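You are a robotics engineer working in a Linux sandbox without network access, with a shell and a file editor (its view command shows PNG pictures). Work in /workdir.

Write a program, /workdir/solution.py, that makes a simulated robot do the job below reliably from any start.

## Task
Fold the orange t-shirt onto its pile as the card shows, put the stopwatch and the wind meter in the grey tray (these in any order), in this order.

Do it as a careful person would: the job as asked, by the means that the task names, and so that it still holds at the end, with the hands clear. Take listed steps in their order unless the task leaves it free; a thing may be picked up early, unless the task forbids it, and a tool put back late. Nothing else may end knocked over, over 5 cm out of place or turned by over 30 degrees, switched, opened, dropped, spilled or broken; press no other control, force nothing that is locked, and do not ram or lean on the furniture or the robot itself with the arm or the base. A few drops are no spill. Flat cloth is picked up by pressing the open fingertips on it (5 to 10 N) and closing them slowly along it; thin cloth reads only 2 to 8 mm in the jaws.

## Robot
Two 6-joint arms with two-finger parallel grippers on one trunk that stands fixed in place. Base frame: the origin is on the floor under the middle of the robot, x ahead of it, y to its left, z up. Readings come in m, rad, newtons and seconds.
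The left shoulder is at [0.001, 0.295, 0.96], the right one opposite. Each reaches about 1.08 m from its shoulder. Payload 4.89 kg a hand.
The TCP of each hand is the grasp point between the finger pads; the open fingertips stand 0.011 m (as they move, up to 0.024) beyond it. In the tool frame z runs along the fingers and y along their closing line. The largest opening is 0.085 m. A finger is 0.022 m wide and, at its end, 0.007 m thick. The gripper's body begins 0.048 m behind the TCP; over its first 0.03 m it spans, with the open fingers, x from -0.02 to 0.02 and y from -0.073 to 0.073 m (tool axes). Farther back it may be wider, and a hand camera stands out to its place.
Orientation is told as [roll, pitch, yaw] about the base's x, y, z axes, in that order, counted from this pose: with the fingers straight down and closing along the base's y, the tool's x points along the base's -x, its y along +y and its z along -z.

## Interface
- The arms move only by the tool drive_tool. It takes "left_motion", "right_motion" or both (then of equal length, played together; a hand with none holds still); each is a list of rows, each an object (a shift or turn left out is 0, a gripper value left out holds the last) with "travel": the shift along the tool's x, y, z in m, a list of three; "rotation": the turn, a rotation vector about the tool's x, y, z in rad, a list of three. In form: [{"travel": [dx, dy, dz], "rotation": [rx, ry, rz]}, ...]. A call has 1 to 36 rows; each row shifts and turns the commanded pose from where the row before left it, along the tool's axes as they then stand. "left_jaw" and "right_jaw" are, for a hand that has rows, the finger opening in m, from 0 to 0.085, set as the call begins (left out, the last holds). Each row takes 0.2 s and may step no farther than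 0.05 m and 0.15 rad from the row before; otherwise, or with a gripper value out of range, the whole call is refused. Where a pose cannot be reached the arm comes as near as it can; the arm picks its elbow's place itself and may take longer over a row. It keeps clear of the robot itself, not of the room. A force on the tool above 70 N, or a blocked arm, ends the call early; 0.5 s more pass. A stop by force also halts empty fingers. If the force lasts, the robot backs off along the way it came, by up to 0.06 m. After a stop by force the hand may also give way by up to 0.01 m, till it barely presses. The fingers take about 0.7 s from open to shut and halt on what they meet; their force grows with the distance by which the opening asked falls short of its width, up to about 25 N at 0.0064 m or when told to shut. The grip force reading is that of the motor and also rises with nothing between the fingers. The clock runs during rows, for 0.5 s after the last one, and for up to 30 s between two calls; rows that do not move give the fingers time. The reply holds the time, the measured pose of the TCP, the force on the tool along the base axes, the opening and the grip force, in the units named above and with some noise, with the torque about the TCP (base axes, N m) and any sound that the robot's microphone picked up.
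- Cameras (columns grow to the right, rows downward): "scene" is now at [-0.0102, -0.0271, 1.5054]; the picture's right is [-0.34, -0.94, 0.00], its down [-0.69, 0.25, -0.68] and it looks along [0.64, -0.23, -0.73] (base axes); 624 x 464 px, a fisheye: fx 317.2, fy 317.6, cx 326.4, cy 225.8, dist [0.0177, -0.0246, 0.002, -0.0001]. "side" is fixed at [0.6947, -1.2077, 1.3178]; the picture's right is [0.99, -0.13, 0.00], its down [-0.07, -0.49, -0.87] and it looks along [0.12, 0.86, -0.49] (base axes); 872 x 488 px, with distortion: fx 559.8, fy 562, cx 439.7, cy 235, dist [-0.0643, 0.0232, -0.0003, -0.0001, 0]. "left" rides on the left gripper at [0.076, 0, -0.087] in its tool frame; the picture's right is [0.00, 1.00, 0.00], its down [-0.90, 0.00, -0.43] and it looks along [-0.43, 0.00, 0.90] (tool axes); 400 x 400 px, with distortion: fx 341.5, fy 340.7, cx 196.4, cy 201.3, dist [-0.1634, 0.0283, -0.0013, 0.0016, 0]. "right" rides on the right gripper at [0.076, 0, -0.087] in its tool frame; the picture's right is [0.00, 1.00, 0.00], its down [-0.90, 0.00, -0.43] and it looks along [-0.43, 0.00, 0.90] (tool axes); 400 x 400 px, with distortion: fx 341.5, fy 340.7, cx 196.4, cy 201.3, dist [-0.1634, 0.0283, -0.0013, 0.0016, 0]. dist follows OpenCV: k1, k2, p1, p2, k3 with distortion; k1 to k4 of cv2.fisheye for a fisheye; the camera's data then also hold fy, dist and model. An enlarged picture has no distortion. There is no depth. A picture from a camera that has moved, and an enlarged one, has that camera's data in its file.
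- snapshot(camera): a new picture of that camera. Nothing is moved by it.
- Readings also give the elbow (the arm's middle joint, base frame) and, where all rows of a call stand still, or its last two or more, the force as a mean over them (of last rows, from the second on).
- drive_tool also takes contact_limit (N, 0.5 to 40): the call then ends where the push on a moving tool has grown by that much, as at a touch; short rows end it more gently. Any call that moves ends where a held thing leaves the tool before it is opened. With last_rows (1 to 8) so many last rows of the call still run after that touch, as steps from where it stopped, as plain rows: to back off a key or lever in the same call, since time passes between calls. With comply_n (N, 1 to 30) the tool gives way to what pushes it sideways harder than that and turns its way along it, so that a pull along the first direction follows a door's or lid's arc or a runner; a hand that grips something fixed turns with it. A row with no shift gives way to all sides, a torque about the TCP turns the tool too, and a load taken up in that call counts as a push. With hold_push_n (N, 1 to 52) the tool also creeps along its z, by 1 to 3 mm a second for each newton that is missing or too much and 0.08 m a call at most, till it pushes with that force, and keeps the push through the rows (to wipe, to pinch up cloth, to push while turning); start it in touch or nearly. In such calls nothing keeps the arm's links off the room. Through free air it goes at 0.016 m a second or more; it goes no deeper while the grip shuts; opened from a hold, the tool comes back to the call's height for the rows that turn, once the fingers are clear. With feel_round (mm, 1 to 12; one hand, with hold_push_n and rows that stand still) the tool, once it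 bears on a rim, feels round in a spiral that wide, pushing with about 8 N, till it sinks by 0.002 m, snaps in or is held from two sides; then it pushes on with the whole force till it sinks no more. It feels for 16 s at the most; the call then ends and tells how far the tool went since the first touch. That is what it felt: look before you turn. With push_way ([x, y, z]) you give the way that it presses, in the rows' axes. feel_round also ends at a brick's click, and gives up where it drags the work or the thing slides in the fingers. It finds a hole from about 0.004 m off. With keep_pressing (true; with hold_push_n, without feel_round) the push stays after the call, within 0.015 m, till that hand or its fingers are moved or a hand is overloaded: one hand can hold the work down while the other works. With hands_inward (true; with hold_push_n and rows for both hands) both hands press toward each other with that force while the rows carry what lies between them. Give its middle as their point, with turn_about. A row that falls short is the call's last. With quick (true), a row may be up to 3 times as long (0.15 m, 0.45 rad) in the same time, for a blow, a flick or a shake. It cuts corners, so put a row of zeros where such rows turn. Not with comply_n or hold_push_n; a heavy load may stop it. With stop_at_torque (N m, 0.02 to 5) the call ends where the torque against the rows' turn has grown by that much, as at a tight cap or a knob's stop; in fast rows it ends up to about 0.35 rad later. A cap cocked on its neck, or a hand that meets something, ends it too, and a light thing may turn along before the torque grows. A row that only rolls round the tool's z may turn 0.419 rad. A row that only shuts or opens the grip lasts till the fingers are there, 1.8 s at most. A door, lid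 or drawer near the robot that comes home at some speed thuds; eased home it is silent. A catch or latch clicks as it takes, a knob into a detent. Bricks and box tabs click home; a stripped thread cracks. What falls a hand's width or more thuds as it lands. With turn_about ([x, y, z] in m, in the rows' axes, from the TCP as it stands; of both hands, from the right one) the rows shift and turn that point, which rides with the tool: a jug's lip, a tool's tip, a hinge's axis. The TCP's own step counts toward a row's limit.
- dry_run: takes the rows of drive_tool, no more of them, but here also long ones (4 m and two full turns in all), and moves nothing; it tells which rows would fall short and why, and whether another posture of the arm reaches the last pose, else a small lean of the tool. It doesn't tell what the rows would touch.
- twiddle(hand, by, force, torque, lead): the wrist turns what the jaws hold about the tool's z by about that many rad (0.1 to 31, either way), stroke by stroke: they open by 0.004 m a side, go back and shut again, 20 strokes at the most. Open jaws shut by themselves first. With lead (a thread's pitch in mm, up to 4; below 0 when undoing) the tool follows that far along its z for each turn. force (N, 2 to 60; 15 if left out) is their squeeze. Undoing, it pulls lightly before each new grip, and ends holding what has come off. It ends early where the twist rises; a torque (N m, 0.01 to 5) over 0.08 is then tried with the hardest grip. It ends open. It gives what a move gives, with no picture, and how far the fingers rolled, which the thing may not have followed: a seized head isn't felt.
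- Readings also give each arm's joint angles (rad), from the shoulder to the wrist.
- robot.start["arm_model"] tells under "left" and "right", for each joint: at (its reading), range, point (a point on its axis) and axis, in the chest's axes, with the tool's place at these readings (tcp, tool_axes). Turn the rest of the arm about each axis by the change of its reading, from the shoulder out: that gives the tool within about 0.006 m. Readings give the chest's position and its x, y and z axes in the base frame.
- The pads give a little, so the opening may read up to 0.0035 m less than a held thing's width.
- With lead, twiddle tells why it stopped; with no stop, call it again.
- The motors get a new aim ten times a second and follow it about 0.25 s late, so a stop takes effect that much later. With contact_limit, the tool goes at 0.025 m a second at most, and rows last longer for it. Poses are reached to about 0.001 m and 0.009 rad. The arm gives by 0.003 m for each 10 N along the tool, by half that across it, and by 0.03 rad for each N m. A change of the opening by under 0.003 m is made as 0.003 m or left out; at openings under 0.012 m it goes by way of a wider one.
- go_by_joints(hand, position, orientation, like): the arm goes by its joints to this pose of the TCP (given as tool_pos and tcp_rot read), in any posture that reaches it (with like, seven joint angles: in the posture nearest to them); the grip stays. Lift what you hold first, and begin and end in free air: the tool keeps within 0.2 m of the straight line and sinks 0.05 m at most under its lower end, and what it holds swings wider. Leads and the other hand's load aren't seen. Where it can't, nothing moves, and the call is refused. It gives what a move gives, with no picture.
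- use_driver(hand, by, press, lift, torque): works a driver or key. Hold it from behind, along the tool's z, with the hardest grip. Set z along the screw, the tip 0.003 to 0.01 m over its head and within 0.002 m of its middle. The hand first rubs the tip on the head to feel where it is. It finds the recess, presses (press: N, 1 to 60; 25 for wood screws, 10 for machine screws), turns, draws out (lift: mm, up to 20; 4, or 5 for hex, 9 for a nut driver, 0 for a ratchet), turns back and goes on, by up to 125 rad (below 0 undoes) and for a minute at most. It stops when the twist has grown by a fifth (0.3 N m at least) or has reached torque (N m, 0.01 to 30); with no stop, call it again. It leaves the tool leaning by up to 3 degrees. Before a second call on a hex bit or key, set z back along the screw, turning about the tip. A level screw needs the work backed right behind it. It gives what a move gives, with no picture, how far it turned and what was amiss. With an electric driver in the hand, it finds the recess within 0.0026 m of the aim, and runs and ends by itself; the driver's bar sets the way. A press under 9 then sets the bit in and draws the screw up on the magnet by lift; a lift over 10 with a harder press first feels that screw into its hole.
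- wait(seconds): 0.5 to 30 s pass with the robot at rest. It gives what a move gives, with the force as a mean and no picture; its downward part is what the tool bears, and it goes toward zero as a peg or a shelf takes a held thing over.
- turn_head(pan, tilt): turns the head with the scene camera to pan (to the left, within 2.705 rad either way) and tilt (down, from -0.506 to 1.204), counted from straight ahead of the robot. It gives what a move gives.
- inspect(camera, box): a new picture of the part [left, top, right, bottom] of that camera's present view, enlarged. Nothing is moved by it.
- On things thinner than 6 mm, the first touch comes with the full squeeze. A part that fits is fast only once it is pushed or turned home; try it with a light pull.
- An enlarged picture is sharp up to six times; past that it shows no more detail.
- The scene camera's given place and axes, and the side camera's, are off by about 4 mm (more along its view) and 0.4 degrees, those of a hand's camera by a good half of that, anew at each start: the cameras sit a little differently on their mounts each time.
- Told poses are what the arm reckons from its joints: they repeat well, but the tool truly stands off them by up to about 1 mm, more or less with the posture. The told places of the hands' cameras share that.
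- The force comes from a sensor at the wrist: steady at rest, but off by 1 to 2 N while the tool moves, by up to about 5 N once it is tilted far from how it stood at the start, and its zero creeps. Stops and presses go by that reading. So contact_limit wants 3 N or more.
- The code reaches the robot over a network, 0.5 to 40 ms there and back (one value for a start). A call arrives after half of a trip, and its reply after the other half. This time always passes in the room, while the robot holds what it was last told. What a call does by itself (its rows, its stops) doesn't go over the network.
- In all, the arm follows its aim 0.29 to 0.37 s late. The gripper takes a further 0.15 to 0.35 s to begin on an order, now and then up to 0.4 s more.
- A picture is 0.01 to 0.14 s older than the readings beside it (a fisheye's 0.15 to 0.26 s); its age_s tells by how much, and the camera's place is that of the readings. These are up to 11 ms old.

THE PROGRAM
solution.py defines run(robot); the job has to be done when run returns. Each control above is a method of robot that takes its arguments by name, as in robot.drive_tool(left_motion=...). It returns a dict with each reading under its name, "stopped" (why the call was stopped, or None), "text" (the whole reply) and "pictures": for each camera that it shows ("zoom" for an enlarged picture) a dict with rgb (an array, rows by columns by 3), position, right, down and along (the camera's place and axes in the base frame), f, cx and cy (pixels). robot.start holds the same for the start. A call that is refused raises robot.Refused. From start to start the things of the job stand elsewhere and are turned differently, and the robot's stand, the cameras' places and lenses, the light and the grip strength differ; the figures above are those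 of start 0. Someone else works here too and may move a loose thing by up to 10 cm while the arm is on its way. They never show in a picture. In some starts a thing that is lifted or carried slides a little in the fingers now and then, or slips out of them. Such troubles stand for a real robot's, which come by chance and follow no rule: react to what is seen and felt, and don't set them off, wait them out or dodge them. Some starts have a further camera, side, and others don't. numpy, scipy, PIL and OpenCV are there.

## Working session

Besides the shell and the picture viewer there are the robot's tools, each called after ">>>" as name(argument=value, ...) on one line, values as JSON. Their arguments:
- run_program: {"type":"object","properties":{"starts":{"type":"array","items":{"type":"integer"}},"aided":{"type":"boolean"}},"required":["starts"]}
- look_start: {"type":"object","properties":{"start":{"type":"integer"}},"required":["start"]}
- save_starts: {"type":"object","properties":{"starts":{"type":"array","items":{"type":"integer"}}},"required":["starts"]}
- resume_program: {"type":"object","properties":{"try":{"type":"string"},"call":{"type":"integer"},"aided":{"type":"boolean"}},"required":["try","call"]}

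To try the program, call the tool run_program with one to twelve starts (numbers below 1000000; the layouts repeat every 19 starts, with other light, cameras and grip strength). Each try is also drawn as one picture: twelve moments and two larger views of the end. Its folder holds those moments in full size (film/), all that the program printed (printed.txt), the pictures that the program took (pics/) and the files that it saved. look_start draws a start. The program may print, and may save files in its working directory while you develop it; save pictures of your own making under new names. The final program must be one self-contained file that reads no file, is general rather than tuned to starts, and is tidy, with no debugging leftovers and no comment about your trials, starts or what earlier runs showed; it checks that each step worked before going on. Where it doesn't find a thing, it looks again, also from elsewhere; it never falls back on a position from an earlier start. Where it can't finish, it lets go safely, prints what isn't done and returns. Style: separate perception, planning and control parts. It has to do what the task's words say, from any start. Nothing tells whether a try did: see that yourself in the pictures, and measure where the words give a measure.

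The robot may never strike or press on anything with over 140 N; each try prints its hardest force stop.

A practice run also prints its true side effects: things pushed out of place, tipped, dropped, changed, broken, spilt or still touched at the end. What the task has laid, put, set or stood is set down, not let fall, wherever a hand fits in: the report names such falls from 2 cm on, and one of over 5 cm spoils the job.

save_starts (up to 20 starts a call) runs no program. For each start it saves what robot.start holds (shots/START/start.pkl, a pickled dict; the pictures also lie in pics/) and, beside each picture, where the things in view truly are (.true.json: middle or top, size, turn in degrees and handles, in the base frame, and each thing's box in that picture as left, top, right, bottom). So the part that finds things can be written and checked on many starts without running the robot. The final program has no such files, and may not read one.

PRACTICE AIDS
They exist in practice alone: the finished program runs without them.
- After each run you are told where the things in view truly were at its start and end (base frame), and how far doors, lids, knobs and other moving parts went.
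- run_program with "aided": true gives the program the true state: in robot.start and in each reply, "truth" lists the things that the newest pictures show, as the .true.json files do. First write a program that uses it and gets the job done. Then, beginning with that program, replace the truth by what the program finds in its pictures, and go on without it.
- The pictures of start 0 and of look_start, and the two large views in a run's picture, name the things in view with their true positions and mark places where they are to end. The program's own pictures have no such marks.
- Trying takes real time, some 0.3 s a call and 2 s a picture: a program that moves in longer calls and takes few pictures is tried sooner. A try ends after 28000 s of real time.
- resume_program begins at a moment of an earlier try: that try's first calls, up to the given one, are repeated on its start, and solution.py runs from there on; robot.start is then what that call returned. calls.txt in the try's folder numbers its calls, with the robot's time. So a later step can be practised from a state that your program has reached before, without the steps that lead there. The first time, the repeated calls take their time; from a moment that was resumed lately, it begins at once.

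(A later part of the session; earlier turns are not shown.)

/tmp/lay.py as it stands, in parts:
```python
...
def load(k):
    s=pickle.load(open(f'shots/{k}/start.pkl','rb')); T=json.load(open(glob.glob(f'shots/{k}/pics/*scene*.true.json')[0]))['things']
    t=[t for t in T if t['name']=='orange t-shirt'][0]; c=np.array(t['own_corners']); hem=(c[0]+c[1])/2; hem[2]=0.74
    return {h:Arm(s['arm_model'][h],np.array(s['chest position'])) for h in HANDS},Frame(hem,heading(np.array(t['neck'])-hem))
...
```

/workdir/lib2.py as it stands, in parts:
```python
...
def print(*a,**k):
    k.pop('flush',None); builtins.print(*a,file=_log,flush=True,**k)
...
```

```bash
cd /workdir && ls runs/021_start19 runs/021_start19/pics runs/016_start8; cat runs/016_start8/log.txt | cut -c1-220 | head -120
```

```text
runs/016_start8:
calls.txt
film
film.png
log.txt
m_1.png
m_2.png
pics
printed.txt
solution.py

runs/021_start19:
calls.txt
data.pkl
film
film.png
log.txt
pics
printed.txt
solution.py

runs/021_start19/pics:
000_left.json
000_left.png
000_right.json
000_right.png
000_scene.json
000_scene.png
000_side.json
000_side.png
005_scene.json
005_scene.png
007_scene.json
007_scene.png
009_scene.json
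009_scene.png
012_right.json
012_right.png
015_left.json
015_left.png
017_left.json
017_left.png
020_left.json
020_left.png
022_right.json
022_right.png
025_right.json
025_right.png
027_left.json
027_left.png
8 (1, 0.065, 10, 0.04, 0.25, 0.25)
travel<shift_thing t=5.5 r=5 |l [0.846, 0.154, 0.764] F[-0.6, 0.1, 1.1] op 0.0805 g 0 
set_jaws<shift_thing t=7.6 r=9 |l [0.846, 0.154, 0.764] F[-0.8, 0.1, 1.5] op 0.0399 g 24 
travel<shift_thing t=15.6 r=21 |l [0.065, 1.027, 0.869] F[0.1, 0.2, -0.1] op 0.0399 g 24 
travel<shift_thing t=17.5 r=25 |l [-0.056, 0.99, 0.764] F[0.1, -1.9, 3.0] op 0.0399 g 24 
set_jaws<shift_thing t=19.1 r=27 |l [-0.056, 0.99, 0.764] F[-1.1, -0.2, 0.4] op 0.0801 g 0 
shift_thing<main t=20.4 r=29 |l [-0.057, 0.99, 0.844] F[-0.6, 0.1, -0.1] op 0.0801 g 0 
travel<shift_thing t=28.1 r=37 |l [0.799, 0.259, 0.765] F[-0.4, 0.1, 0.8] op 0.0801 g 0 
set_jaws<shift_thing t=30.6 r=41 |l [0.798, 0.259, 0.765] F[-0.5, 0.2, 1.0] op 0.0584 g 24 
travel<shift_thing t=37.7 r=53 |l [0.039, 1.06, 0.871] F[-0.3, -0.1, -0.3] op 0.0241 g 2 [('stopped', 'stopped in row 33 (left hand): the held thing left the tool; the commanded pose is now the measured one')]
SLIP  an arm was stopped on its way: stopped in row 33 (left hand): the held thing left the tool; the commanded pose is now the measured one
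shift_thing<main t=38.8 r=56 |l [0.04, 1.06, 0.95] F[-0.2, 0.0, -0.5] op 0.0000 g 18 
travel<move_tray t=44.8 r=62 |l [0.306, 0.719, 0.776] F[-0.8, 0.1, 0.3] op 0.0301 g 0 
set_jaws<move_tray t=46.7 r=66 |l [0.306, 0.719, 0.777] F[0.1, -0.2, 0.1] op 0.0028 g 20 
move_tray<main t=50.0 r=73 |l [0.058, 0.931, 0.781] F[2.9, -3.4, 15.6] op 0.0028 g 19 
set_jaws<move_tray t=52.3 r=77 |l [0.057, 0.931, 0.781] F[-0.3, -0.7, 0.6] op 0.0301 g 0 
move_tray<main t=53.3 r=78 |l [0.058, 0.93, 0.836] F[-0.6, -0.5, 0.3] op 0.0301 g 0 
PLAN cost 0.64 slack -0.000 {'right': 1, 'left': 1} right cpu 3.3
travel<pinch t=62.7 r=92 |l [0.773, 0.724, 0.782] F[-0.7, -0.5, 1.0] op 0.0360 g 0 |r [0.468, 0.421, 0.781] F[-0.4, 0.4, 0.0] op 0.0364 g 0 
pinch<pinch_both t=63.5 r=101 |l [0.774, 0.727, 0.766] F[-0.6, -0.3, 2.3] op 0.0360 g 0 |r [0.469, 0.422, 0.766] F[0.4, 0.2, 3.0] op 0.0364 g 0 
set_jaws<pinch t=67.0 r=173 |l [0.774, 0.727, 0.767] F[-1.3, -1.0, 6.2] op 0.0035 g 24 |r [0.469, 0.422, 0.767] F[2.0, 0.0, 6.0] op 0.0035 g 24 
main<run t=68.7 r=206 |r [0.475, 0.404, 0.905] F[0.3, 1.0, -0.9] op 0.0035 g 24 |l [0.765, 0.723, 0.912] F[-0.3, 0.0, -0.1] op 0.0035 g 24 
main<run t=74.9 r=294 |r [0.919, 0.213, 0.954] F[0.2, 0.2, -0.8] op 0.0032 g 24 |l [0.634, 0.534, 0.961] F[0.5, -0.4, 0.1] op 0.0035 g 24 
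main<run t=78.2 r=341 |r [0.773, 0.066, 0.773] F[-0.1, 0.6, -0.6] op 0.0032 g 24 |l [0.475, 0.381, 0.776] F[0.7, -1.2, 0.2] op 0.0035 g 24 
set_jaws<main t=79.5 r=359 |l [0.475, 0.381, 0.776] F[0.3, -0.9, -0.1] op 0.0185 g 0 |r [0.774, 0.066, 0.773] F[0.1, 0.1, -0.5] op 0.0185 g 0 
main<run t=81.0 r=372 |r [0.746, 0.043, 0.872] F[-0.1, 0.5, -1.3] op 0.0185 g 0 |l [0.449, 0.356, 0.873] F[-0.5, -1.1, -0.9] op 0.0185 g 0 
travel<look t=87.1 r=380 |l [0.71, 0.336, 1.141] F[-0.8, -0.3, 0.6] op 0.0851 g 0 
STRIP L 0.494 W 0.200 [-0.006 -0.002] turn 1.0 [(-0.105, 0.101), (-0.102, 0.102), (-0.099, 0.103), (-0.094, 0.102), (-0.091, 0.104)]
PLAN cost 0.00 slack 0.044 {'left': 1} left cpu 0.0
travel<slide t=92.9 r=389 |l [0.491, 0.884, 0.813] F[-0.2, -0.4, 1.1] op 0.0805 g 0 
slide<main t=94.0 r=391 |l [0.489, 0.883, 0.794] F[-0.9, -1.5, 2.3] op 0.0805 g 0 
set_jaws<slide t=95.6 r=396 |l [0.49, 0.883, 0.79] F[-0.9, -1.6, 6.3] op 0.0812 g 2 
PRESS dz -0.0038
slide<main t=102.7 r=417 |l [0.41, 0.571, 0.788] F[-1.9, 3.9, 10.2] op 0.0815 g 5 
slide<main t=103.8 r=421 |l [0.409, 0.57, 0.845] F[0.4, -0.3, 0.1] op 0.0851 g 0 
PILE  near [([0.7, 0.256], 86), ([0.703, 0.286], 82)]
PLAN cost 1.28 slack -0.001 {'left': 1, 'right': -1} right cpu 4.8
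TILT  [[[-0.0, -9.0, -43.0, -64.0], [4.0, 16.0, 11.0, 6.0]], [[-6.0, -26.0, -65.0, -68.0], [-4.0, -16.0, -31.0, 1.0]]]
travel<pinch t=114.7 r=441 |r [0.659, 0.241, 0.778] F[0.0, 0.4, -0.2] op 0.0655 g 0 
pinch<pinch_both t=115.5 r=448 |r [0.66, 0.241, 0.765] F[0.0, 1.1, 0.6] op 0.0655 g 0 
set_jaws<pinch t=117.9 r=481 |r [0.66, 0.242, 0.761] F[0.2, 1.8, 9.1] op 0.0665 g 3 
set_jaws<pinch t=120.8 r=549 |r [0.661, 0.242, 0.768] F[0.7, 2.0, 9.2] op 0.0080 g 24 
pinch_both<main t=121.6 r=570 |r [0.661, 0.238, 0.771] F[0.3, 1.4, 0.9] op 0.0073 g 21 
travel<pinch t=129.5 r=714 |l [0.716, 0.38, 0.87] F[-0.3, -0.4, 0.4] op 0.0651 g 0 
travel<pinch t=131.7 r=744 |l [0.746, 0.328, 0.779] F[-0.3, -0.2, 0.7] op 0.0651 g 0 
pinch<pinch_both t=132.6 r=756 |l [0.746, 0.328, 0.764] F[-0.3, 0.0, 1.1] op 0.0655 g 0 
set_jaws<pinch t=134.0 r=790 |l [0.746, 0.328, 0.762] F[-1.8, -0.6, 9.0] op 0.0661 g 2 
set_jaws<pinch t=137.7 r=880 |l [0.747, 0.328, 0.769] F[-0.9, 0.0, 10.9] op 0.0080 g 23 
main<run t=139.6 r=943 |l [0.747, 0.328, 0.81] F[0.0, -0.6, -0.2] op 0.0077 g 23 |r [0.662, 0.238, 0.813] F[0.1, -0.5, -0.8] op 0.0073 g 22 
HELD  [0.0077, 0.0073]
main<run t=146.1 r=1098 |l [0.379, 0.714, 1.079] F[-0.1, -2.0, 1.1] op 0.0077 g 23 |r [0.277, 0.623, 1.07] F[0.8, 0.6, -0.2] op 0.0066 g 21 
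HELD  [0.0077, 0.0066]
main<run t=150.6 r=1158 |l [0.539, 0.529, 0.807] F[2.1, 0.1, 1.4] op 0.0077 g 22 |r [0.447, 0.447, 0.807] F[-0.8, 0.7, 1.1] op 0.0066 g 21 
set_jaws<main t=152.8 r=1180 |l [0.539, 0.529, 0.807] F[2.2, -0.2, 1.3] op 0.0234 g 0 |r [0.447, 0.446, 0.807] F[-0.5, 0.1, 1.7] op 0.0241 g 0 
main<run t=154.8 r=1195 |l [0.575, 0.486, 0.898] F[1.6, -0.6, 1.1] op 0.0234 g 0 |r [0.483, 0.404, 0.897] F[-0.1, 0.2, 1.5] op 0.0241 g 0 
PILE  laid [([0.7, 0.256], 86), ([0.703, 0.286], 82)]
TRUE  top 0.038 [[54, 9, 18], [73, -36, 6], [20, 46, 10], [35, -65, 31], [105, -16, 2]]
travel<look t=158.6 r=1202 |l [0.423, 0.546, 1.114] F[0.7, -0.4, 0.4] op 0.0851 g 0 
LAID  L 0.263 W 0.197 [ 0.001 -0.003] turn -2.5 [0.197, 0.195, 0.197, 0.205, 0.205]
PLAN cost 0.00 slack 0.020 {'left': 1} left cpu 0.0
travel<push t=162.4 r=1207 |l [0.3, 0.708, 0.758] F[-2.1, -0.2, -0.6] op 0.0851 g 0 
push<straight t=164.7 r=1234 |l [0.355, 0.645, 0.767] F[-3.0, -0.1, 2.0] op 0.0868 g 0 [('stopped', 'stopped in row 9 (left hand): the force on the tool passed its limit at 70 N (the readings are from after the stop); th
PILE  backed [([0.69, 0.187], 82), ([0.698, 0.218], 79)]
PLAN cost 56.65 slack -0.018 {'left': 1} left cpu 0.0
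travel<push t=172.7 r=1261 |l [0.533, 0.33, 0.811] F[1.5, -0.4, 1.3] op 0.0851 g 0 |r [0.428, -0.62, 1.111] F[-0.1, 0.4, 0.0] op 0.0241 g 0 
travel<push t=173.8 r=1263 |l [0.504, 0.368, 0.756] F[1.3, -0.7, 1.1] op 0.0851 g 0 |r [0.428, -0.62, 1.111] F[-0.1, 0.7, -0.6] op 0.0241 g 0 
push<main t=178.0 r=1321 |l [0.343, 0.551, 0.762] F[4.4, -7.1, 15.0] op 0.0864 g 1 
push<main t=178.9 r=1328 |l [0.343, 0.552, 0.762] F[4.6, -7.6, 14.1] op 0.0864 g 1 
WANT  [0.934 0.403] 1
PILE  turned [([0.746, 0.349], 57), ([0.739, 0.346], 57)]
PLAN cost 0.00 slack 0.020 {'left': 1} left cpu 0.0
travel<push t=183.1 r=1352 |l [0.482, 0.582, 0.755] F[9.5, -5.9, 19.1] op 0.0868 g 2 
push<straight t=187.3 r=1375 |l [0.462, 0.595, 0.841] F[1.6, -0.5, 0.2] op 0.0851 g 0 
PILE  side [([0.76, 0.415], 53), ([0.749, 0.41], 52)]
PLAN cost 0.88 slack -0.000 {'left': 1} left cpu 0.1
travel<push t=193.2 r=1390 |l [0.234, 0.631, 0.769] F[-0.8, -0.5, 1.4] op 0.0851 g 0 [('stopped', 'stopped in row 24 (left hand): the force on the tool passed its limit at 70 N (the readings are from after the stop); the
Traceback (most recent call last):
  File "solution.py", line 797, in run
    try: main(robot)
         ~~~~^^^^^^^
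  File "solution.py", line 794, in main
    straight(near,home.angle,-home.local(near.origin)[0],0.114)
    ~~~~~~~~^^^^^^^^^^^^^^^^^^^^^^^^^^^^^^^^^^^^^^^^^^^^^^^^^^^
  File "solution.py", line 788, in straight
    def straight(P,angle,far,half): F=Frame(P.origin,angle); push(b,[F.moved(d) for d in np.linspace(0,far,4)],half,[0]*4); return F.moved(far).origin
                                                             ~~~~^^^^^^^^^^^^^^^^^^^^^^^^^^^^^^^^^^^^^^^^^^^^^^^^^^^^^^^^^
  File "solution.py", line 752, in push
    b.travel({h:ps[0]},{h:0.085}); b.follow({h:ps[1:]},0.015,0.07)
    ~~~~~~~~^^^^^^^^^^^^^^^^^^^^^
  File "solution.py", line 648, in travel
    raise Trouble("an arm was stopped on its way: " + self.readings["stopped"])
<run_path>.Trouble: an arm was stopped on its way: stopped in row 24 (left hand): the force on the tool passed its limit at 70 N (the readings are from after the stop); the commanded pose is now the measured one
```

```bash
cd /workdir && for d in runs/018_*; do echo == $d; grep -E "^(PILE|WANT|[0-9]+ |PRESS|V)" $d/log.txt | cut -c1-160; done; sed -n '/^def main/,$p' runs/018_start19/solution.py | head -50; grep -h "PILE  near" runs/016*/log.txt; cat runs/017_start8/log.txt | cut -c1-200
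```

```text
== runs/018_start19
== runs/018_start23
== runs/018_start25
== runs/018_start27
== runs/018_start30
== runs/018_start32
== runs/018_start35
== runs/018_start48
def main(robot):
    b=Hands(robot); b.table=0.74; out=[]
    def keep(tag,r,cam):
        p=dict(r['pictures'][cam]); p['truth']=r.get('truth'); p['poses']={h:b.pose(h) for h in HANDS}; p['tag']=tag; out.append(p)
    def wide(h):
        o=direction(1.2*np.sign(b.arms[h].base[1])); return b.arms[h].base+0.42*o+0.2*UP,grip_frame(o)
    b.follow({h:[(np.array([*b.pose(h)[0][:2],1.14]),b.pose(h)[1])] for h in HANDS})
    b.travel({h:wide(h) for h in HANDS})
    for pan in (-0.8,0,0.8):
        robot.turn_head(pan=pan,tilt=0.8); keep('scene',robot.snapshot(camera='scene'),'scene')
    th={t['name']:t for t in sorted(robot.start['truth']+[t for p in out for t in p['truth']],key=lambda t:t['centre'][2])}
    for n,hs in (('orange t-shirt',[0.6]),('folded orange t-shirt',[0.4]),('open day tray',[0.45,0.3]),('stopwatch',[0.3]),('wind meter',[0.3])):
        c=np.array(th[n]['centre']); h=min(HANDS,key=lambda h:np.linalg.norm(c-b.arms[h].base))
        for z in hs:
            b.travel({h:view_pose(b.arms[h],b.state(h),c,z,None)},{h:0.085}); keep(n,robot.snapshot(camera=h),h)
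    t=th['orange t-shirt']; c=np.array(t['own_corners']); hem=(c[0]+c[1])/2; hem[2]=0.74
    S=Frame(hem,heading(np.array(t['neck'])-hem)); h='left'; c=S.at(0.1,0.8)
    b.travel({h:view_pose(b.arms[h],b.state(h),c,0.55,None)},{h:0.085}); keep('park',robot.snapshot(camera=h),h)
    R=grip_frame(unit(flat(c-b.arms[h].base))); b.travel({h:tip_pose(c+0.04*UP,R,0.085)}); b.follow({h:[tip_pose(c-0.03*UP,R,0.085)]},0.004,contact_limit=4); log('TOUCH ',b.tip(h)[2].round(4),b.readings[h+'_force'])
    b.set_jaws({h:0.085},3,hold_push_n=3); log('TOUCH ',b.tip(h)[2].round(4),b.readings[h+'_force']); b.follow({h:[tip_pose(c+0.1*UP,R,0.085)]})
    pickle.dump({'pics':out,'model':robot.start['arm_model'],'chest':robot.start['chest position']},open('data.pkl','wb'))
def run(robot):
    try: main(robot)
    except Exception:
        import traceback; log(traceback.format_exc())
PILE  near [([0.786, 0.409], 1), ([0.798, 0.413], -2)]
PILE  near [([0.784, 0.408], 1), ([0.793, 0.412], -2)]
PILE  near [([0.695, 0.257], 89), ([0.692, 0.266], 86)]
PILE  near [([0.699, 0.254], 88), ([0.697, 0.264], 85)]
PILE  near [([0.786, 0.408], 1), ([0.795, 0.412], -1)]
PILE  near [([0.784, 0.407], 1), ([0.793, 0.412], -2)]
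PILE  near [([0.786, 0.407], 1), ([0.8, 0.411], -1)]
PILE  near [([0.784, 0.408], 1), ([0.793, 0.412], -2)]
PILE  near [([0.787, 0.408], 1), ([0.796, 0.412], -1)]
PILE  near [([0.784, 0.407], 1), ([0.793, 0.411], -2)]
PILE  near [([0.7, 0.256], 86), ([0.703, 0.286], 82)]
PILE  near [([0.783, 0.406], 2), ([0.815, 0.412], -1)]
True
PILE  start [([0.7, 0.256], 86), ([0.703, 0.286], 82)]
WANT  [0.764 0.438] 38 off 0.070 miss 0.001
PLAN cost 2.69 slack -0.000 {'left': 1} left cpu 0.1
travel<push t=166.5 r=738 |l [0.476, 0.433, 0.757] F[0.5, 0.4, 0.6] op 0.0851 g 0 |r [0.427, -0.621, 1.108] F[0.0, 0.8, 0.2] op 0.0241 g 0 
push<main t=179.2 r=882 |l [0.262, 0.632, 0.756] F[-0.4, -0.6, 0.4] op 0.0851 g 0 
push<main t=180.9 r=890 |l [0.257, 0.592, 0.851] F[0.2, 0.1, -0.4] op 0.0851 g 0 
PILE  pushed [([0.767, 0.436], 46), ([0.764, 0.439], 50)]
WANT  [0.839 0.355] 20 off 0.070 miss 0.001
PLAN cost 0.00 slack 0.066 {'left': 1} left cpu 0.0
travel<push t=184.5 r=898 |l [0.18, 0.805, 0.761] F[1.9, 0.8, 17.2] op 0.0843 g 0 
push<main t=192.1 r=988 |l [0.344, 0.845, 0.76] F[-8.0, 0.1, 22.4] op 0.0843 g 0 
push<main t=193.6 r=993 |l [0.312, 0.862, 0.841] F[-0.7, -1.3, 0.2] op 0.0851 g 0 
PILE  pushed [([0.811, 0.349], 9), ([0.814, 0.358], 13)]
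WANT  [0.909 0.382] 5 off -0.008 miss 0.028
PLAN cost 0.18 slack -0.000 {'left': 1} left cpu 0.0
travel<push t=197.2 r=1002 |l [0.331, 0.596, 0.757] F[-0.1, -0.2, 1.0] op 0.0851 g 0 
push<main t=203.0 r=1057 |l [0.383, 0.712, 0.757] F[-0.7, -1.6, 0.8] op 0.0851 g 0 
push<main t=204.5 r=1060 |l [0.358, 0.683, 0.85] F[-0.2, -0.1, -0.2] op 0.0851 g 0 
PILE  pushed [([0.905, 0.373], 3), ([0.91, 0.382], 7)]
WANT  [0.951 0.385] 2 off -0.018 miss 0.024
PLAN cost 0.00 slack 0.042 {'left': 1} left cpu 0.0
travel<push t=208.1 r=1069 |l [0.373, 0.68, 0.756] F[0.2, -0.6, 0.4] op 0.0851 g 0 
push<main t=211.7 r=1099 |l [0.414, 0.742, 0.757] F[-1.1, -1.8, 3.1] op 0.0851 g 0 
push<main t=213.1 r=1107 |l [0.386, 0.711, 0.849] F[-0.2, -0.5, -0.1] op 0.0851 g 0 
PILE  pushed [([0.946, 0.375], -1), ([0.953, 0.38], 3)]
WANT  [0.976 0.382] 2 off -0.058 miss 0.027
PLAN cost 0.00 slack 0.066 {'left': 1} left cpu 0.0
travel<push t=216.7 r=1115 |l [0.411, 0.699, 0.757] F[0.4, -0.7, 0.2] op 0.0851 g 0 
push<main t=219.7 r=1134 |l [0.453, 0.738, 0.756] F[-0.6, -1.8, 0.8] op 0.0851 g 0 
push<main t=221.1 r=1137 |l [0.426, 0.71, 0.851] F[0.0, -0.3, -0.3] op 0.0851 g 0 
PILE  pushed [([0.975, 0.375], -1), ([0.981, 0.38], 3)]
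```

```bash
cd /workdir && grep -h "stopped'" runs/01[0-7]*/log.txt | sed -E 's/ t=.*\[\(/ /; s/row [0-9]+/row N/' | cut -c1-190 | sort | uniq -c | sort -rn | head -30; grep -h "PILE  near" runs/015*/log.txt; grep -n "slide(b,way" runs/015_start0/solution.py; cat mock.py | head -60; cat runs/016_start8/printed.txt | head -20
```

```text
     18 slide<main 'stopped', 'stopped in row N (left hand): the held thing left the tool; the commanded pose is now the measured one')]
      3 travel<shift_thing 'stopped', 'stopped in row N (left hand): the held thing left the tool; the commanded pose is now the measured one')]
      2 push<straight 'stopped', 'stopped in row N (left hand): the held thing left the tool; the commanded pose is now the measured one')]
      2 push<straight 'stopped', 'stopped in row N (left hand): the force on the tool passed its limit at 70 N (the readings are from after the stop); the commande')]
      1 travel<shift_thing 'stopped', 'stopped in row N (right hand): the held thing left the tool; the commanded pose is now the measured one')]
      1 travel<push 'stopped', 'stopped in row N (left hand): the force on the tool passed its limit at 70 N (the readings are from after the stop); the commande')]
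      1 set_jaws<pinch 'stopped', 'stopped in row N (right hand): the held thing left the tool; the commanded pose is now the measured one')]
      1 push<straight 'stopped', 'stopped in row N (left hand): the force on the tool passed its limit at 70 N (the readings are from after the stop); the commanded')]
      1 main<run 'stopped', 'stopped in row N (left hand): the held thing left the tool; the commanded pose is now the measured one')]
PILE  near [([0.797, 0.382], 1), ([0.806, 0.385], -2)]
PILE  near [([0.8, 0.381], 1), ([0.809, 0.386], -2)]
PILE  near [([0.703, 0.258], 85), ([0.704, 0.268], 83)]
PILE  near [([0.8, 0.382], 1), ([0.81, 0.386], -2)]
PILE  near [([0.798, 0.381], 1), ([0.807, 0.385], -2)]
PILE  near [([0.798, 0.381], 0), ([0.806, 0.385], -2)]
PILE  near [([0.8, 0.383], 0), ([0.809, 0.386], -2)]
PILE  near [([0.799, 0.383], 0), ([0.808, 0.387], -2)]
PILE  near [([0.799, 0.381], 0), ([0.808, 0.385], -3)]
PILE  near [([0.8, 0.382], 0), ([0.81, 0.386], -2)]
PILE  near [([0.696, 0.258], 87), ([0.696, 0.268], 85)]
PILE  near [([0.799, 0.38], 1), ([0.808, 0.384], -2)]
763:    slide(b,way,0.041,10); near=piles(robot,S,'near') or way[-1]
"""kinematic stand-in for the robot, to catch program errors before a slow run"""
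import pickle,json,sys,numpy as np,glob
from scipy.spatial.transform import Rotation as Rot
R0=np.diag([-1.,1.,-1.])
class Mock:
    class Refused(Exception): pass
    def __init__(s,k):
        s.start=pickle.load(open(f'/workdir/shots/{k}/start.pkl','rb')); s.st=dict(s.start)
        s.start['truth']=[t for f in glob.glob(f'/workdir/shots/{k}/pics/*.true.json') for t in json.load(open(f))['things']]
    def drive_tool(s,**a):
        n=0
        for h in('left','right'):
            rows=a.get(h+'_motion')
            if not rows: continue
            n=len(rows); assert n<=36
            p=np.array(s.st[h+'_tool_pos']);R=Rot.from_euler('xyz',s.st[h+'_tcp_rot']).as_matrix()@R0
            for r in rows:
                t=np.array(r.get('travel',[0,0,0.]));w=np.array(r.get('rotation',[0,0,0.])); k=3 if a.get('quick') else 1
                assert np.linalg.norm(t)<=0.05*k and np.linalg.norm(w)<=0.15*k,(t,w)
                p=p+R@t;R=R@Rot.from_rotvec(w).as_matrix()
            s.st[h+'_tool_pos']=p.round(4).tolist();s.st[h+'_tcp_rot']=Rot.from_matrix(R@R0).as_euler('xyz').round(3).tolist()
            if h+'_jaw' in a: s.st[h+'_opening']=max(a[h+'_jaw'],0.004)
        s.st['time_s']+=0.5+0.2*n
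        return dict(s.st)
    def snapshot(s,camera): return dict(s.st,truth=s.start['truth'])
    def inspect(s,camera,box): return dict(s.st,truth=s.start['truth'])
if __name__=='__main__':
    import os; os.makedirs('/tmp/m',exist_ok=True); os.chdir('/tmp/m')
    g={}; exec(compile(open('/workdir/solution.py').read(),'solution.py','exec'),g)
    for k in sys.argv[1:]: g['run'](Mock(int(k)))
```

```bash
cd /workdir && grep -l "slide<main.*held thing" runs/01*/log.txt | tr '\n' ' '; echo; sed -n '/^def slide(/,/^def push/p' runs/015_start0/solution.py; grep -E "slide" runs/015_start0/log.txt | cut -c1-200; grep -B3 -A2 -E "^(set_jaws<pinch|main<run).*held thing" runs/01*/log.txt | cut -c1-260; cat runs/021_start19/printed.txt; head -c 1500 runs/021_start19/calls.txt
```

```text
runs/015_start0/log.txt runs/015_start1/log.txt runs/015_start13/log.txt runs/015_start17/log.txt runs/015_start2/log.txt runs/015_start3/log.txt runs/015_start4/log.txt runs/015_start5/log.txt runs/015_start6/log.txt runs/015_start7/log.txt runs/015_start8/log.txt runs/015_start9/log.txt 
def slide(b,keys,z,press):
    fr=[Frame(A.origin+s*(B.origin-A.origin),A.angle+s*wrap(B.angle-A.angle)) for A,B in zip(keys,keys[1:]) for s in(0,1/3,2/3)]+keys[-1:]
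    h='left'; P=best_plan(b.arms,[({h:slide_track(fr,(0,0),a,z)},h) for a in (0,np.pi/2)],0.75,len(fr)); op=0.08
    ps=[tip_pose(p+tip_sag(R,op)*UP,R,op) for p,R in zip(P.tips[h],P.axes[h])]
    b.travel({h:(ps[0][0]+0.02*UP,ps[0][1])},{h:op}); b.follow({h:[ps[0]]},0.01); b.set_jaws({h:op},5,hold_push_n=press)
    i=1
    for _ in range(6):
        dz=b.pose(h)[0][2]-ps[0][0][2]; log('PRESS dz %.4f'%dz)
        if b.follow({h:[(p+dz*UP,R) for p,R in ps[i:]]},0.02,0.09,hold_push_n=press): break
        p=b.pose(h)[0]; i=min(1+int(np.argmin([np.linalg.norm(flat(q-p)) for q,_ in ps])),len(ps)-1)
    p,R=b.pose(h); b.follow({h:[(p+0.02*UP,R),(p+0.02*UP-0.07*R[:,2],R)]})
def move_tray(b,wall,to,line):
    h='left'; R=grip_frame(line); b.travel({h:tip_pose(wall+0.012*UP,R,0.03)},{h:0.03}); b.set_jaws({h:0.0},3)
    b.follow({h:[tip_pose(p+0.018*UP,R,0.03) for p in (wall,to)]+[tip_pose(to+0.012*UP,R,0.03)]},0.03); b.set_jaws({h:0.03},2); b.follow({h:[tip_pose(to+0.08*UP,R,0.03)]})
def main(robot):
    b=Hands(robot); b.table=0.74; k=which(robot); side,lift,inset,press=V[k]; log(k,V[k]); arms=b.arms
    th={t['name']:t for t in robot.start['truth']}; t=th['orange t-shirt']; c=np.array(t['own_corners']); hem=(c[0]+c[1])/2; hem[2]=0.74
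    S=Frame(hem,heading(np.array(t['neck'])-hem)); diag=abs(S.angle)>0.3; U=S.moved(-0.609)
    phi,cu,cv,hh=(89,0.087,-0.39,'right') if diag else (0,0.0,0.07,'left')
    G=S.moved(cu,cv,np.radians(phi)); th_=other(hh)
    ns=sorted(('stopwatch','wind meter'),key=lambda n:np.array(th[n]['centre'])@S.ahead)
    for n,o in zip(ns,ns[::-1]):
        u,v=S.local(th[n]['centre'])
        if diag and u<0.27:
            to=max([S.at(0.05,0.87),S.at(0.15,0.87)],key=lambda p:np.linalg.norm(flat(p-th[o]['centre'])))
            shift_thing(b,'left',th[n],to,S.angle+np.pi/2); th[n]['centre']=to
    t=th['open day tray']; a=S.angle+(np.radians(t['yaw'])-S.angle+np.pi/4)%(np.pi/2)-np.pi/4; Y=Frame([*t['centre'][:2],0.74],a)
    move_tray(b,Y.at(0,0.0675),Y.at(0,0.0675)+S.at(0.085,0.68)-Y.origin,Y.ahead)
    P=best_plan(arms,[after_pinch(sides_in_tracks(arms,S,G,side,hh,0.025,0.005,0.012),hh)],0.75)
    b.pinch_both(P,0.036); b.follow(P.poses(2,8),0.04,rest=2); c=G.at(0.25,0,0.005)
    b.follow(P.poses(8,12),0.03); b.follow(P.poses(12,16),0.025)
    b.set_jaws({h:0.018 for h in HANDS}); b.follow(P.poses(16))
    o=cloth_outline(b.look(th_,c,0.5,G.ahead),c,0.33); o[:,2]=0.74
    F,L,W=fit_box(o,G.angle); log('STRIP L %.3f W %.3f'%(L,W),G.local(F.origin).round(3),'turn %.1f'%np.degrees(F.angle-G.angle),widths(G,o,L))
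    home=U.moved(0.97,0.408,0.017)
    way=[home,U.moved(0.85,0.408,0.1),U.moved(0.74,0.33,1.5),U.moved(0.69,0.245,np.radians(95))] if diag else [home,U.moved(0.79,0.38)]
    slide(b,way,0.041,10); near=piles(robot,S,'near') or way[-1]
    hands=HANDS if diag else HANDS[::-1]; goal=Frame(near.at(-0.122,0,0.041),near.angle); n=len(LIFT[lift])+1
    P=best_plan(arms,[after_pinch(halve_tracks(F.moved(0.23),goal,W-2*inset,hands,LIFT[lift],0.255,0.0),f) for f in ('right','left')],0.755)
    log('TILT ',np.degrees(P.tilts[:,:,[1,n,n+4,n+9]]).round().tolist())
    b.pinch_both(P,0.036,0.006)
    b.follow(P.poses(2,n-1),0.035); zoom(robot,(b.tip('left')+b.tip('right'))/2-0.1*UP,0.55)
    b.follow(P.poses(n-1,n+4),0.035,rest=3); zoom(robot,near.at(0.05,0,0.17),0.55); robot.snapshot(camera='scene')
    b.follow(P.poses(n+4,n+10),0.025)
    b.set_jaws({h:0.024 for h in HANDS}); b.follow(P.poses(n+10),0.025)
    near=piles(robot,S,'laid') or near; measure(b,'left',near,'LAID ')
    slide(b,[near]+way[-2::-1],0.055,press)
    measure(b,'left',piles(robot,S,'home') or home,'HOME ')
def run(robot):
    try: main(robot)
    except Exception:
        import traceback; log(traceback.format_exc())
travel<slide t=70.5 r=485 |l [0.97, 0.178, 0.816] F[0.3, 0.6, -0.1] op 0.0808 g 0 
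slide<main t=71.8 r=487 |l [0.97, 0.178, 0.795] F[0.0, 0.6, 0.1] op 0.0808 g 0 
set_jaws<slide t=74.5 r=493 |l [0.971, 0.178, 0.789] F[0.8, 0.1, 6.2] op 0.0813 g 1 
slide<main t=77.6 r=502 |l [0.794, 0.151, 0.788] F[7.2, 1.4, 13.8] op 0.0824 g 6 
slide<main t=78.7 r=506 |l [0.786, 0.151, 0.851] F[0.5, 0.4, -0.4] op 0.0792 g 0 [('stopped', 'stopped in row 3 (left hand): the held thing left the tool; the commanded pose is now the measured one')]
travel<slide t=121.0 r=1083 |l [0.797, 0.152, 0.83] F[0.6, 0.1, 0.4] op 0.0803 g 0 
slide<main t=122.3 r=1095 |l [0.796, 0.152, 0.809] F[0.2, -0.1, 0.3] op 0.0803 g 0 
set_jaws<slide t=124.0 r=1119 |l [0.797, 0.151, 0.8] F[-1.5, 0.5, 8.3] op 0.0819 g 4 
slide<main t=126.5 r=1158 |l [0.968, 0.178, 0.802] F[-1.7, -0.2, 3.2] op 0.0808 g 1 
slide<main t=127.9 r=1173 |l [0.96, 0.178, 0.888] F[0.3, 0.4, 0.1] op 0.0803 g 0 [('stopped', 'stopped in row 3 (left hand): the held thing left the tool; the commanded pose is now the measured one')]
runs/014_start0/log.txt-travel<main t=13.6 r=36 |l [0.931, 0.179, 0.799] F[1.2, -0.3, 0.2] op 0.0803 g 0 
runs/014_start0/log.txt-set_jaws<main t=15.9 r=44 |l [0.931, 0.179, 0.788] F[-2.1, 0.3, 8.4] op 0.0816 g 3 
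runs/014_start0/log.txt-main<run t=18.1 r=51 |l [0.931, 0.17, 0.788] F[-0.5, 3.6, 9.3] op 0.0813 g 5 
runs/014_start0/log.txt:main<run t=19.9 r=57 |l [0.932, 0.159, 0.79] F[0.6, 0.3, 3.5] op 0.0800 g 1 [('stopped', 'stopped in row 5 (left hand): the held thing left the tool; the commanded pose is now the measured one')]
runs/014_start0/log.txt-main<run t=21.0 r=61 |l [0.931, 0.158, 0.836] F[0.8, -0.2, -0.5] op 0.0792 g 0 
runs/014_start0/log.txt-TOP   10 [([0.97, 0.171, 0.771], -88.0), ([0.979, 0.176, 0.75], -91.0)]
--
runs/016_start17/log.txt-travel<pinch t=83.5 r=481 |l [0.774, -0.112, 0.779] F[0.4, -0.4, 0.3] op 0.0652 g 0 |r [0.813, -0.272, 0.779] F[-0.2, 0.3, 1.6] op 0.0652 g 0 
runs/016_start17/log.txt-pinch<pinch_both t=84.3 r=494 |l [0.774, -0.112, 0.763] F[0.1, -0.3, 0.7] op 0.0652 g 0 |r [0.812, -0.272, 0.764] F[-0.4, 0.0, 1.2] op 0.0652 g 0 
runs/016_start17/log.txt-set_jaws<pinch t=87.0 r=545 |l [0.775, -0.112, 0.759] F[-0.4, -0.3, 6.7] op 0.0664 g 2 |r [0.812, -0.272, 0.757] F[-1.0, -1.9, 11.4] op 0.0660 g 3 
runs/016_start17/log.txt:set_jaws<pinch t=89.1 r=590 |l [0.775, -0.113, 0.767] F[0.0, -0.2, 3.3] op 0.0056 g 30 |r [0.812, -0.272, 0.764] F[-9.6, -0.4, 27.2] op 0.0092 g 7 [('stopped', 'stopped in row 1 (right hand): the held thing left the tool; the commanded
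runs/016_start17/log.txt-main<run t=90.4 r=615 |r [0.811, -0.275, 0.811] F[-1.0, 0.4, 0.0] op 0.0000 g 33 |l [0.773, -0.11, 0.813] F[0.2, -0.1, -1.5] op 0.0056 g 30 
runs/016_start17/log.txt-HELD  [0.0056, 0.0]
1 1.7 s drive_tool
2 7.5 s drive_tool
3 8.9 s turn_head
4 9.0 s snapshot
5 10.5 s turn_head
6 10.5 s snapshot
7 12.1 s turn_head
8 12.1 s snapshot
9 19.4 s drive_tool
10 19.4 s snapshot
11 26.8 s drive_tool
12 26.8 s snapshot
13 29.9 s drive_tool
14 29.9 s snapshot
15 32.9 s drive_tool
16 32.9 s snapshot
17 35.9 s drive_tool
18 35.9 s snapshot
19 39.0 s drive_tool
20 39.0 s snapshot
21 43.4 s drive_tool
22 43.4 s snapshot
23 48.6 s drive_tool
24 51.6 s drive_tool
25 52.8 s drive_tool
26 54.0 s drive_tool
```

```bash
cd /workdir && cp -r src old/src_$(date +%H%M) && python3 - <<'E'
import json,glob
for k in (0,):
    for t in json.load(open(glob.glob(f'shots/{k}/pics/*scene*.true.json')[0]))['things']:
        print({a:b for a,b in t.items() if a not in('box','own_corners')})
E
```

```text
{'name': 'orange t-shirt', 'centre': [0.869, -0.23, 0.742], 'corners': [[0.609, -0.047, 0.742], [0.609, -0.412, 0.743], [0.996, -0.504, 0.743], [0.996, 0.045, 0.743]], 'top_z': 0.747, 'lies_open': 1.0, 'neck': [1.093, -0.23, 0.742]}
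{'name': 'stopwatch', 'centre': [0.806, -0.457, 0.749], 'size': [0.054, 0.056, 0.018], 'yaw': -58.0, 'tilt': 0, 'foot_top_z': [0.74, 0.758]}
{'name': 'grey tray', 'top': [0.738, 0.119, 0.744], 'size': [0.13, 0.13], 'yaw': -106.0}
{'name': 'wind meter', 'centre': [0.794, -0.681, 0.749], 'size': [0.04, 0.1, 0.019], 'yaw': 108.0, 'tilt': 0, 'foot_top_z': [0.74, 0.759]}
{'name': 'open day tray', 'centre': [0.738, 0.119, 0.752], 'size': [0.14, 0.14, 0.025], 'yaw': -106.0, 'tilt': 0, 'foot_top_z': [0.74, 0.765]}
{'name': 'folded orange t-shirt', 'centre': [0.97, 0.178, 0.771], 'size': [0.215, 0.244, 0.021], 'yaw': -89.0, 'tilt': 0, 'foot_top_z': [0.761, 0.781]}
```

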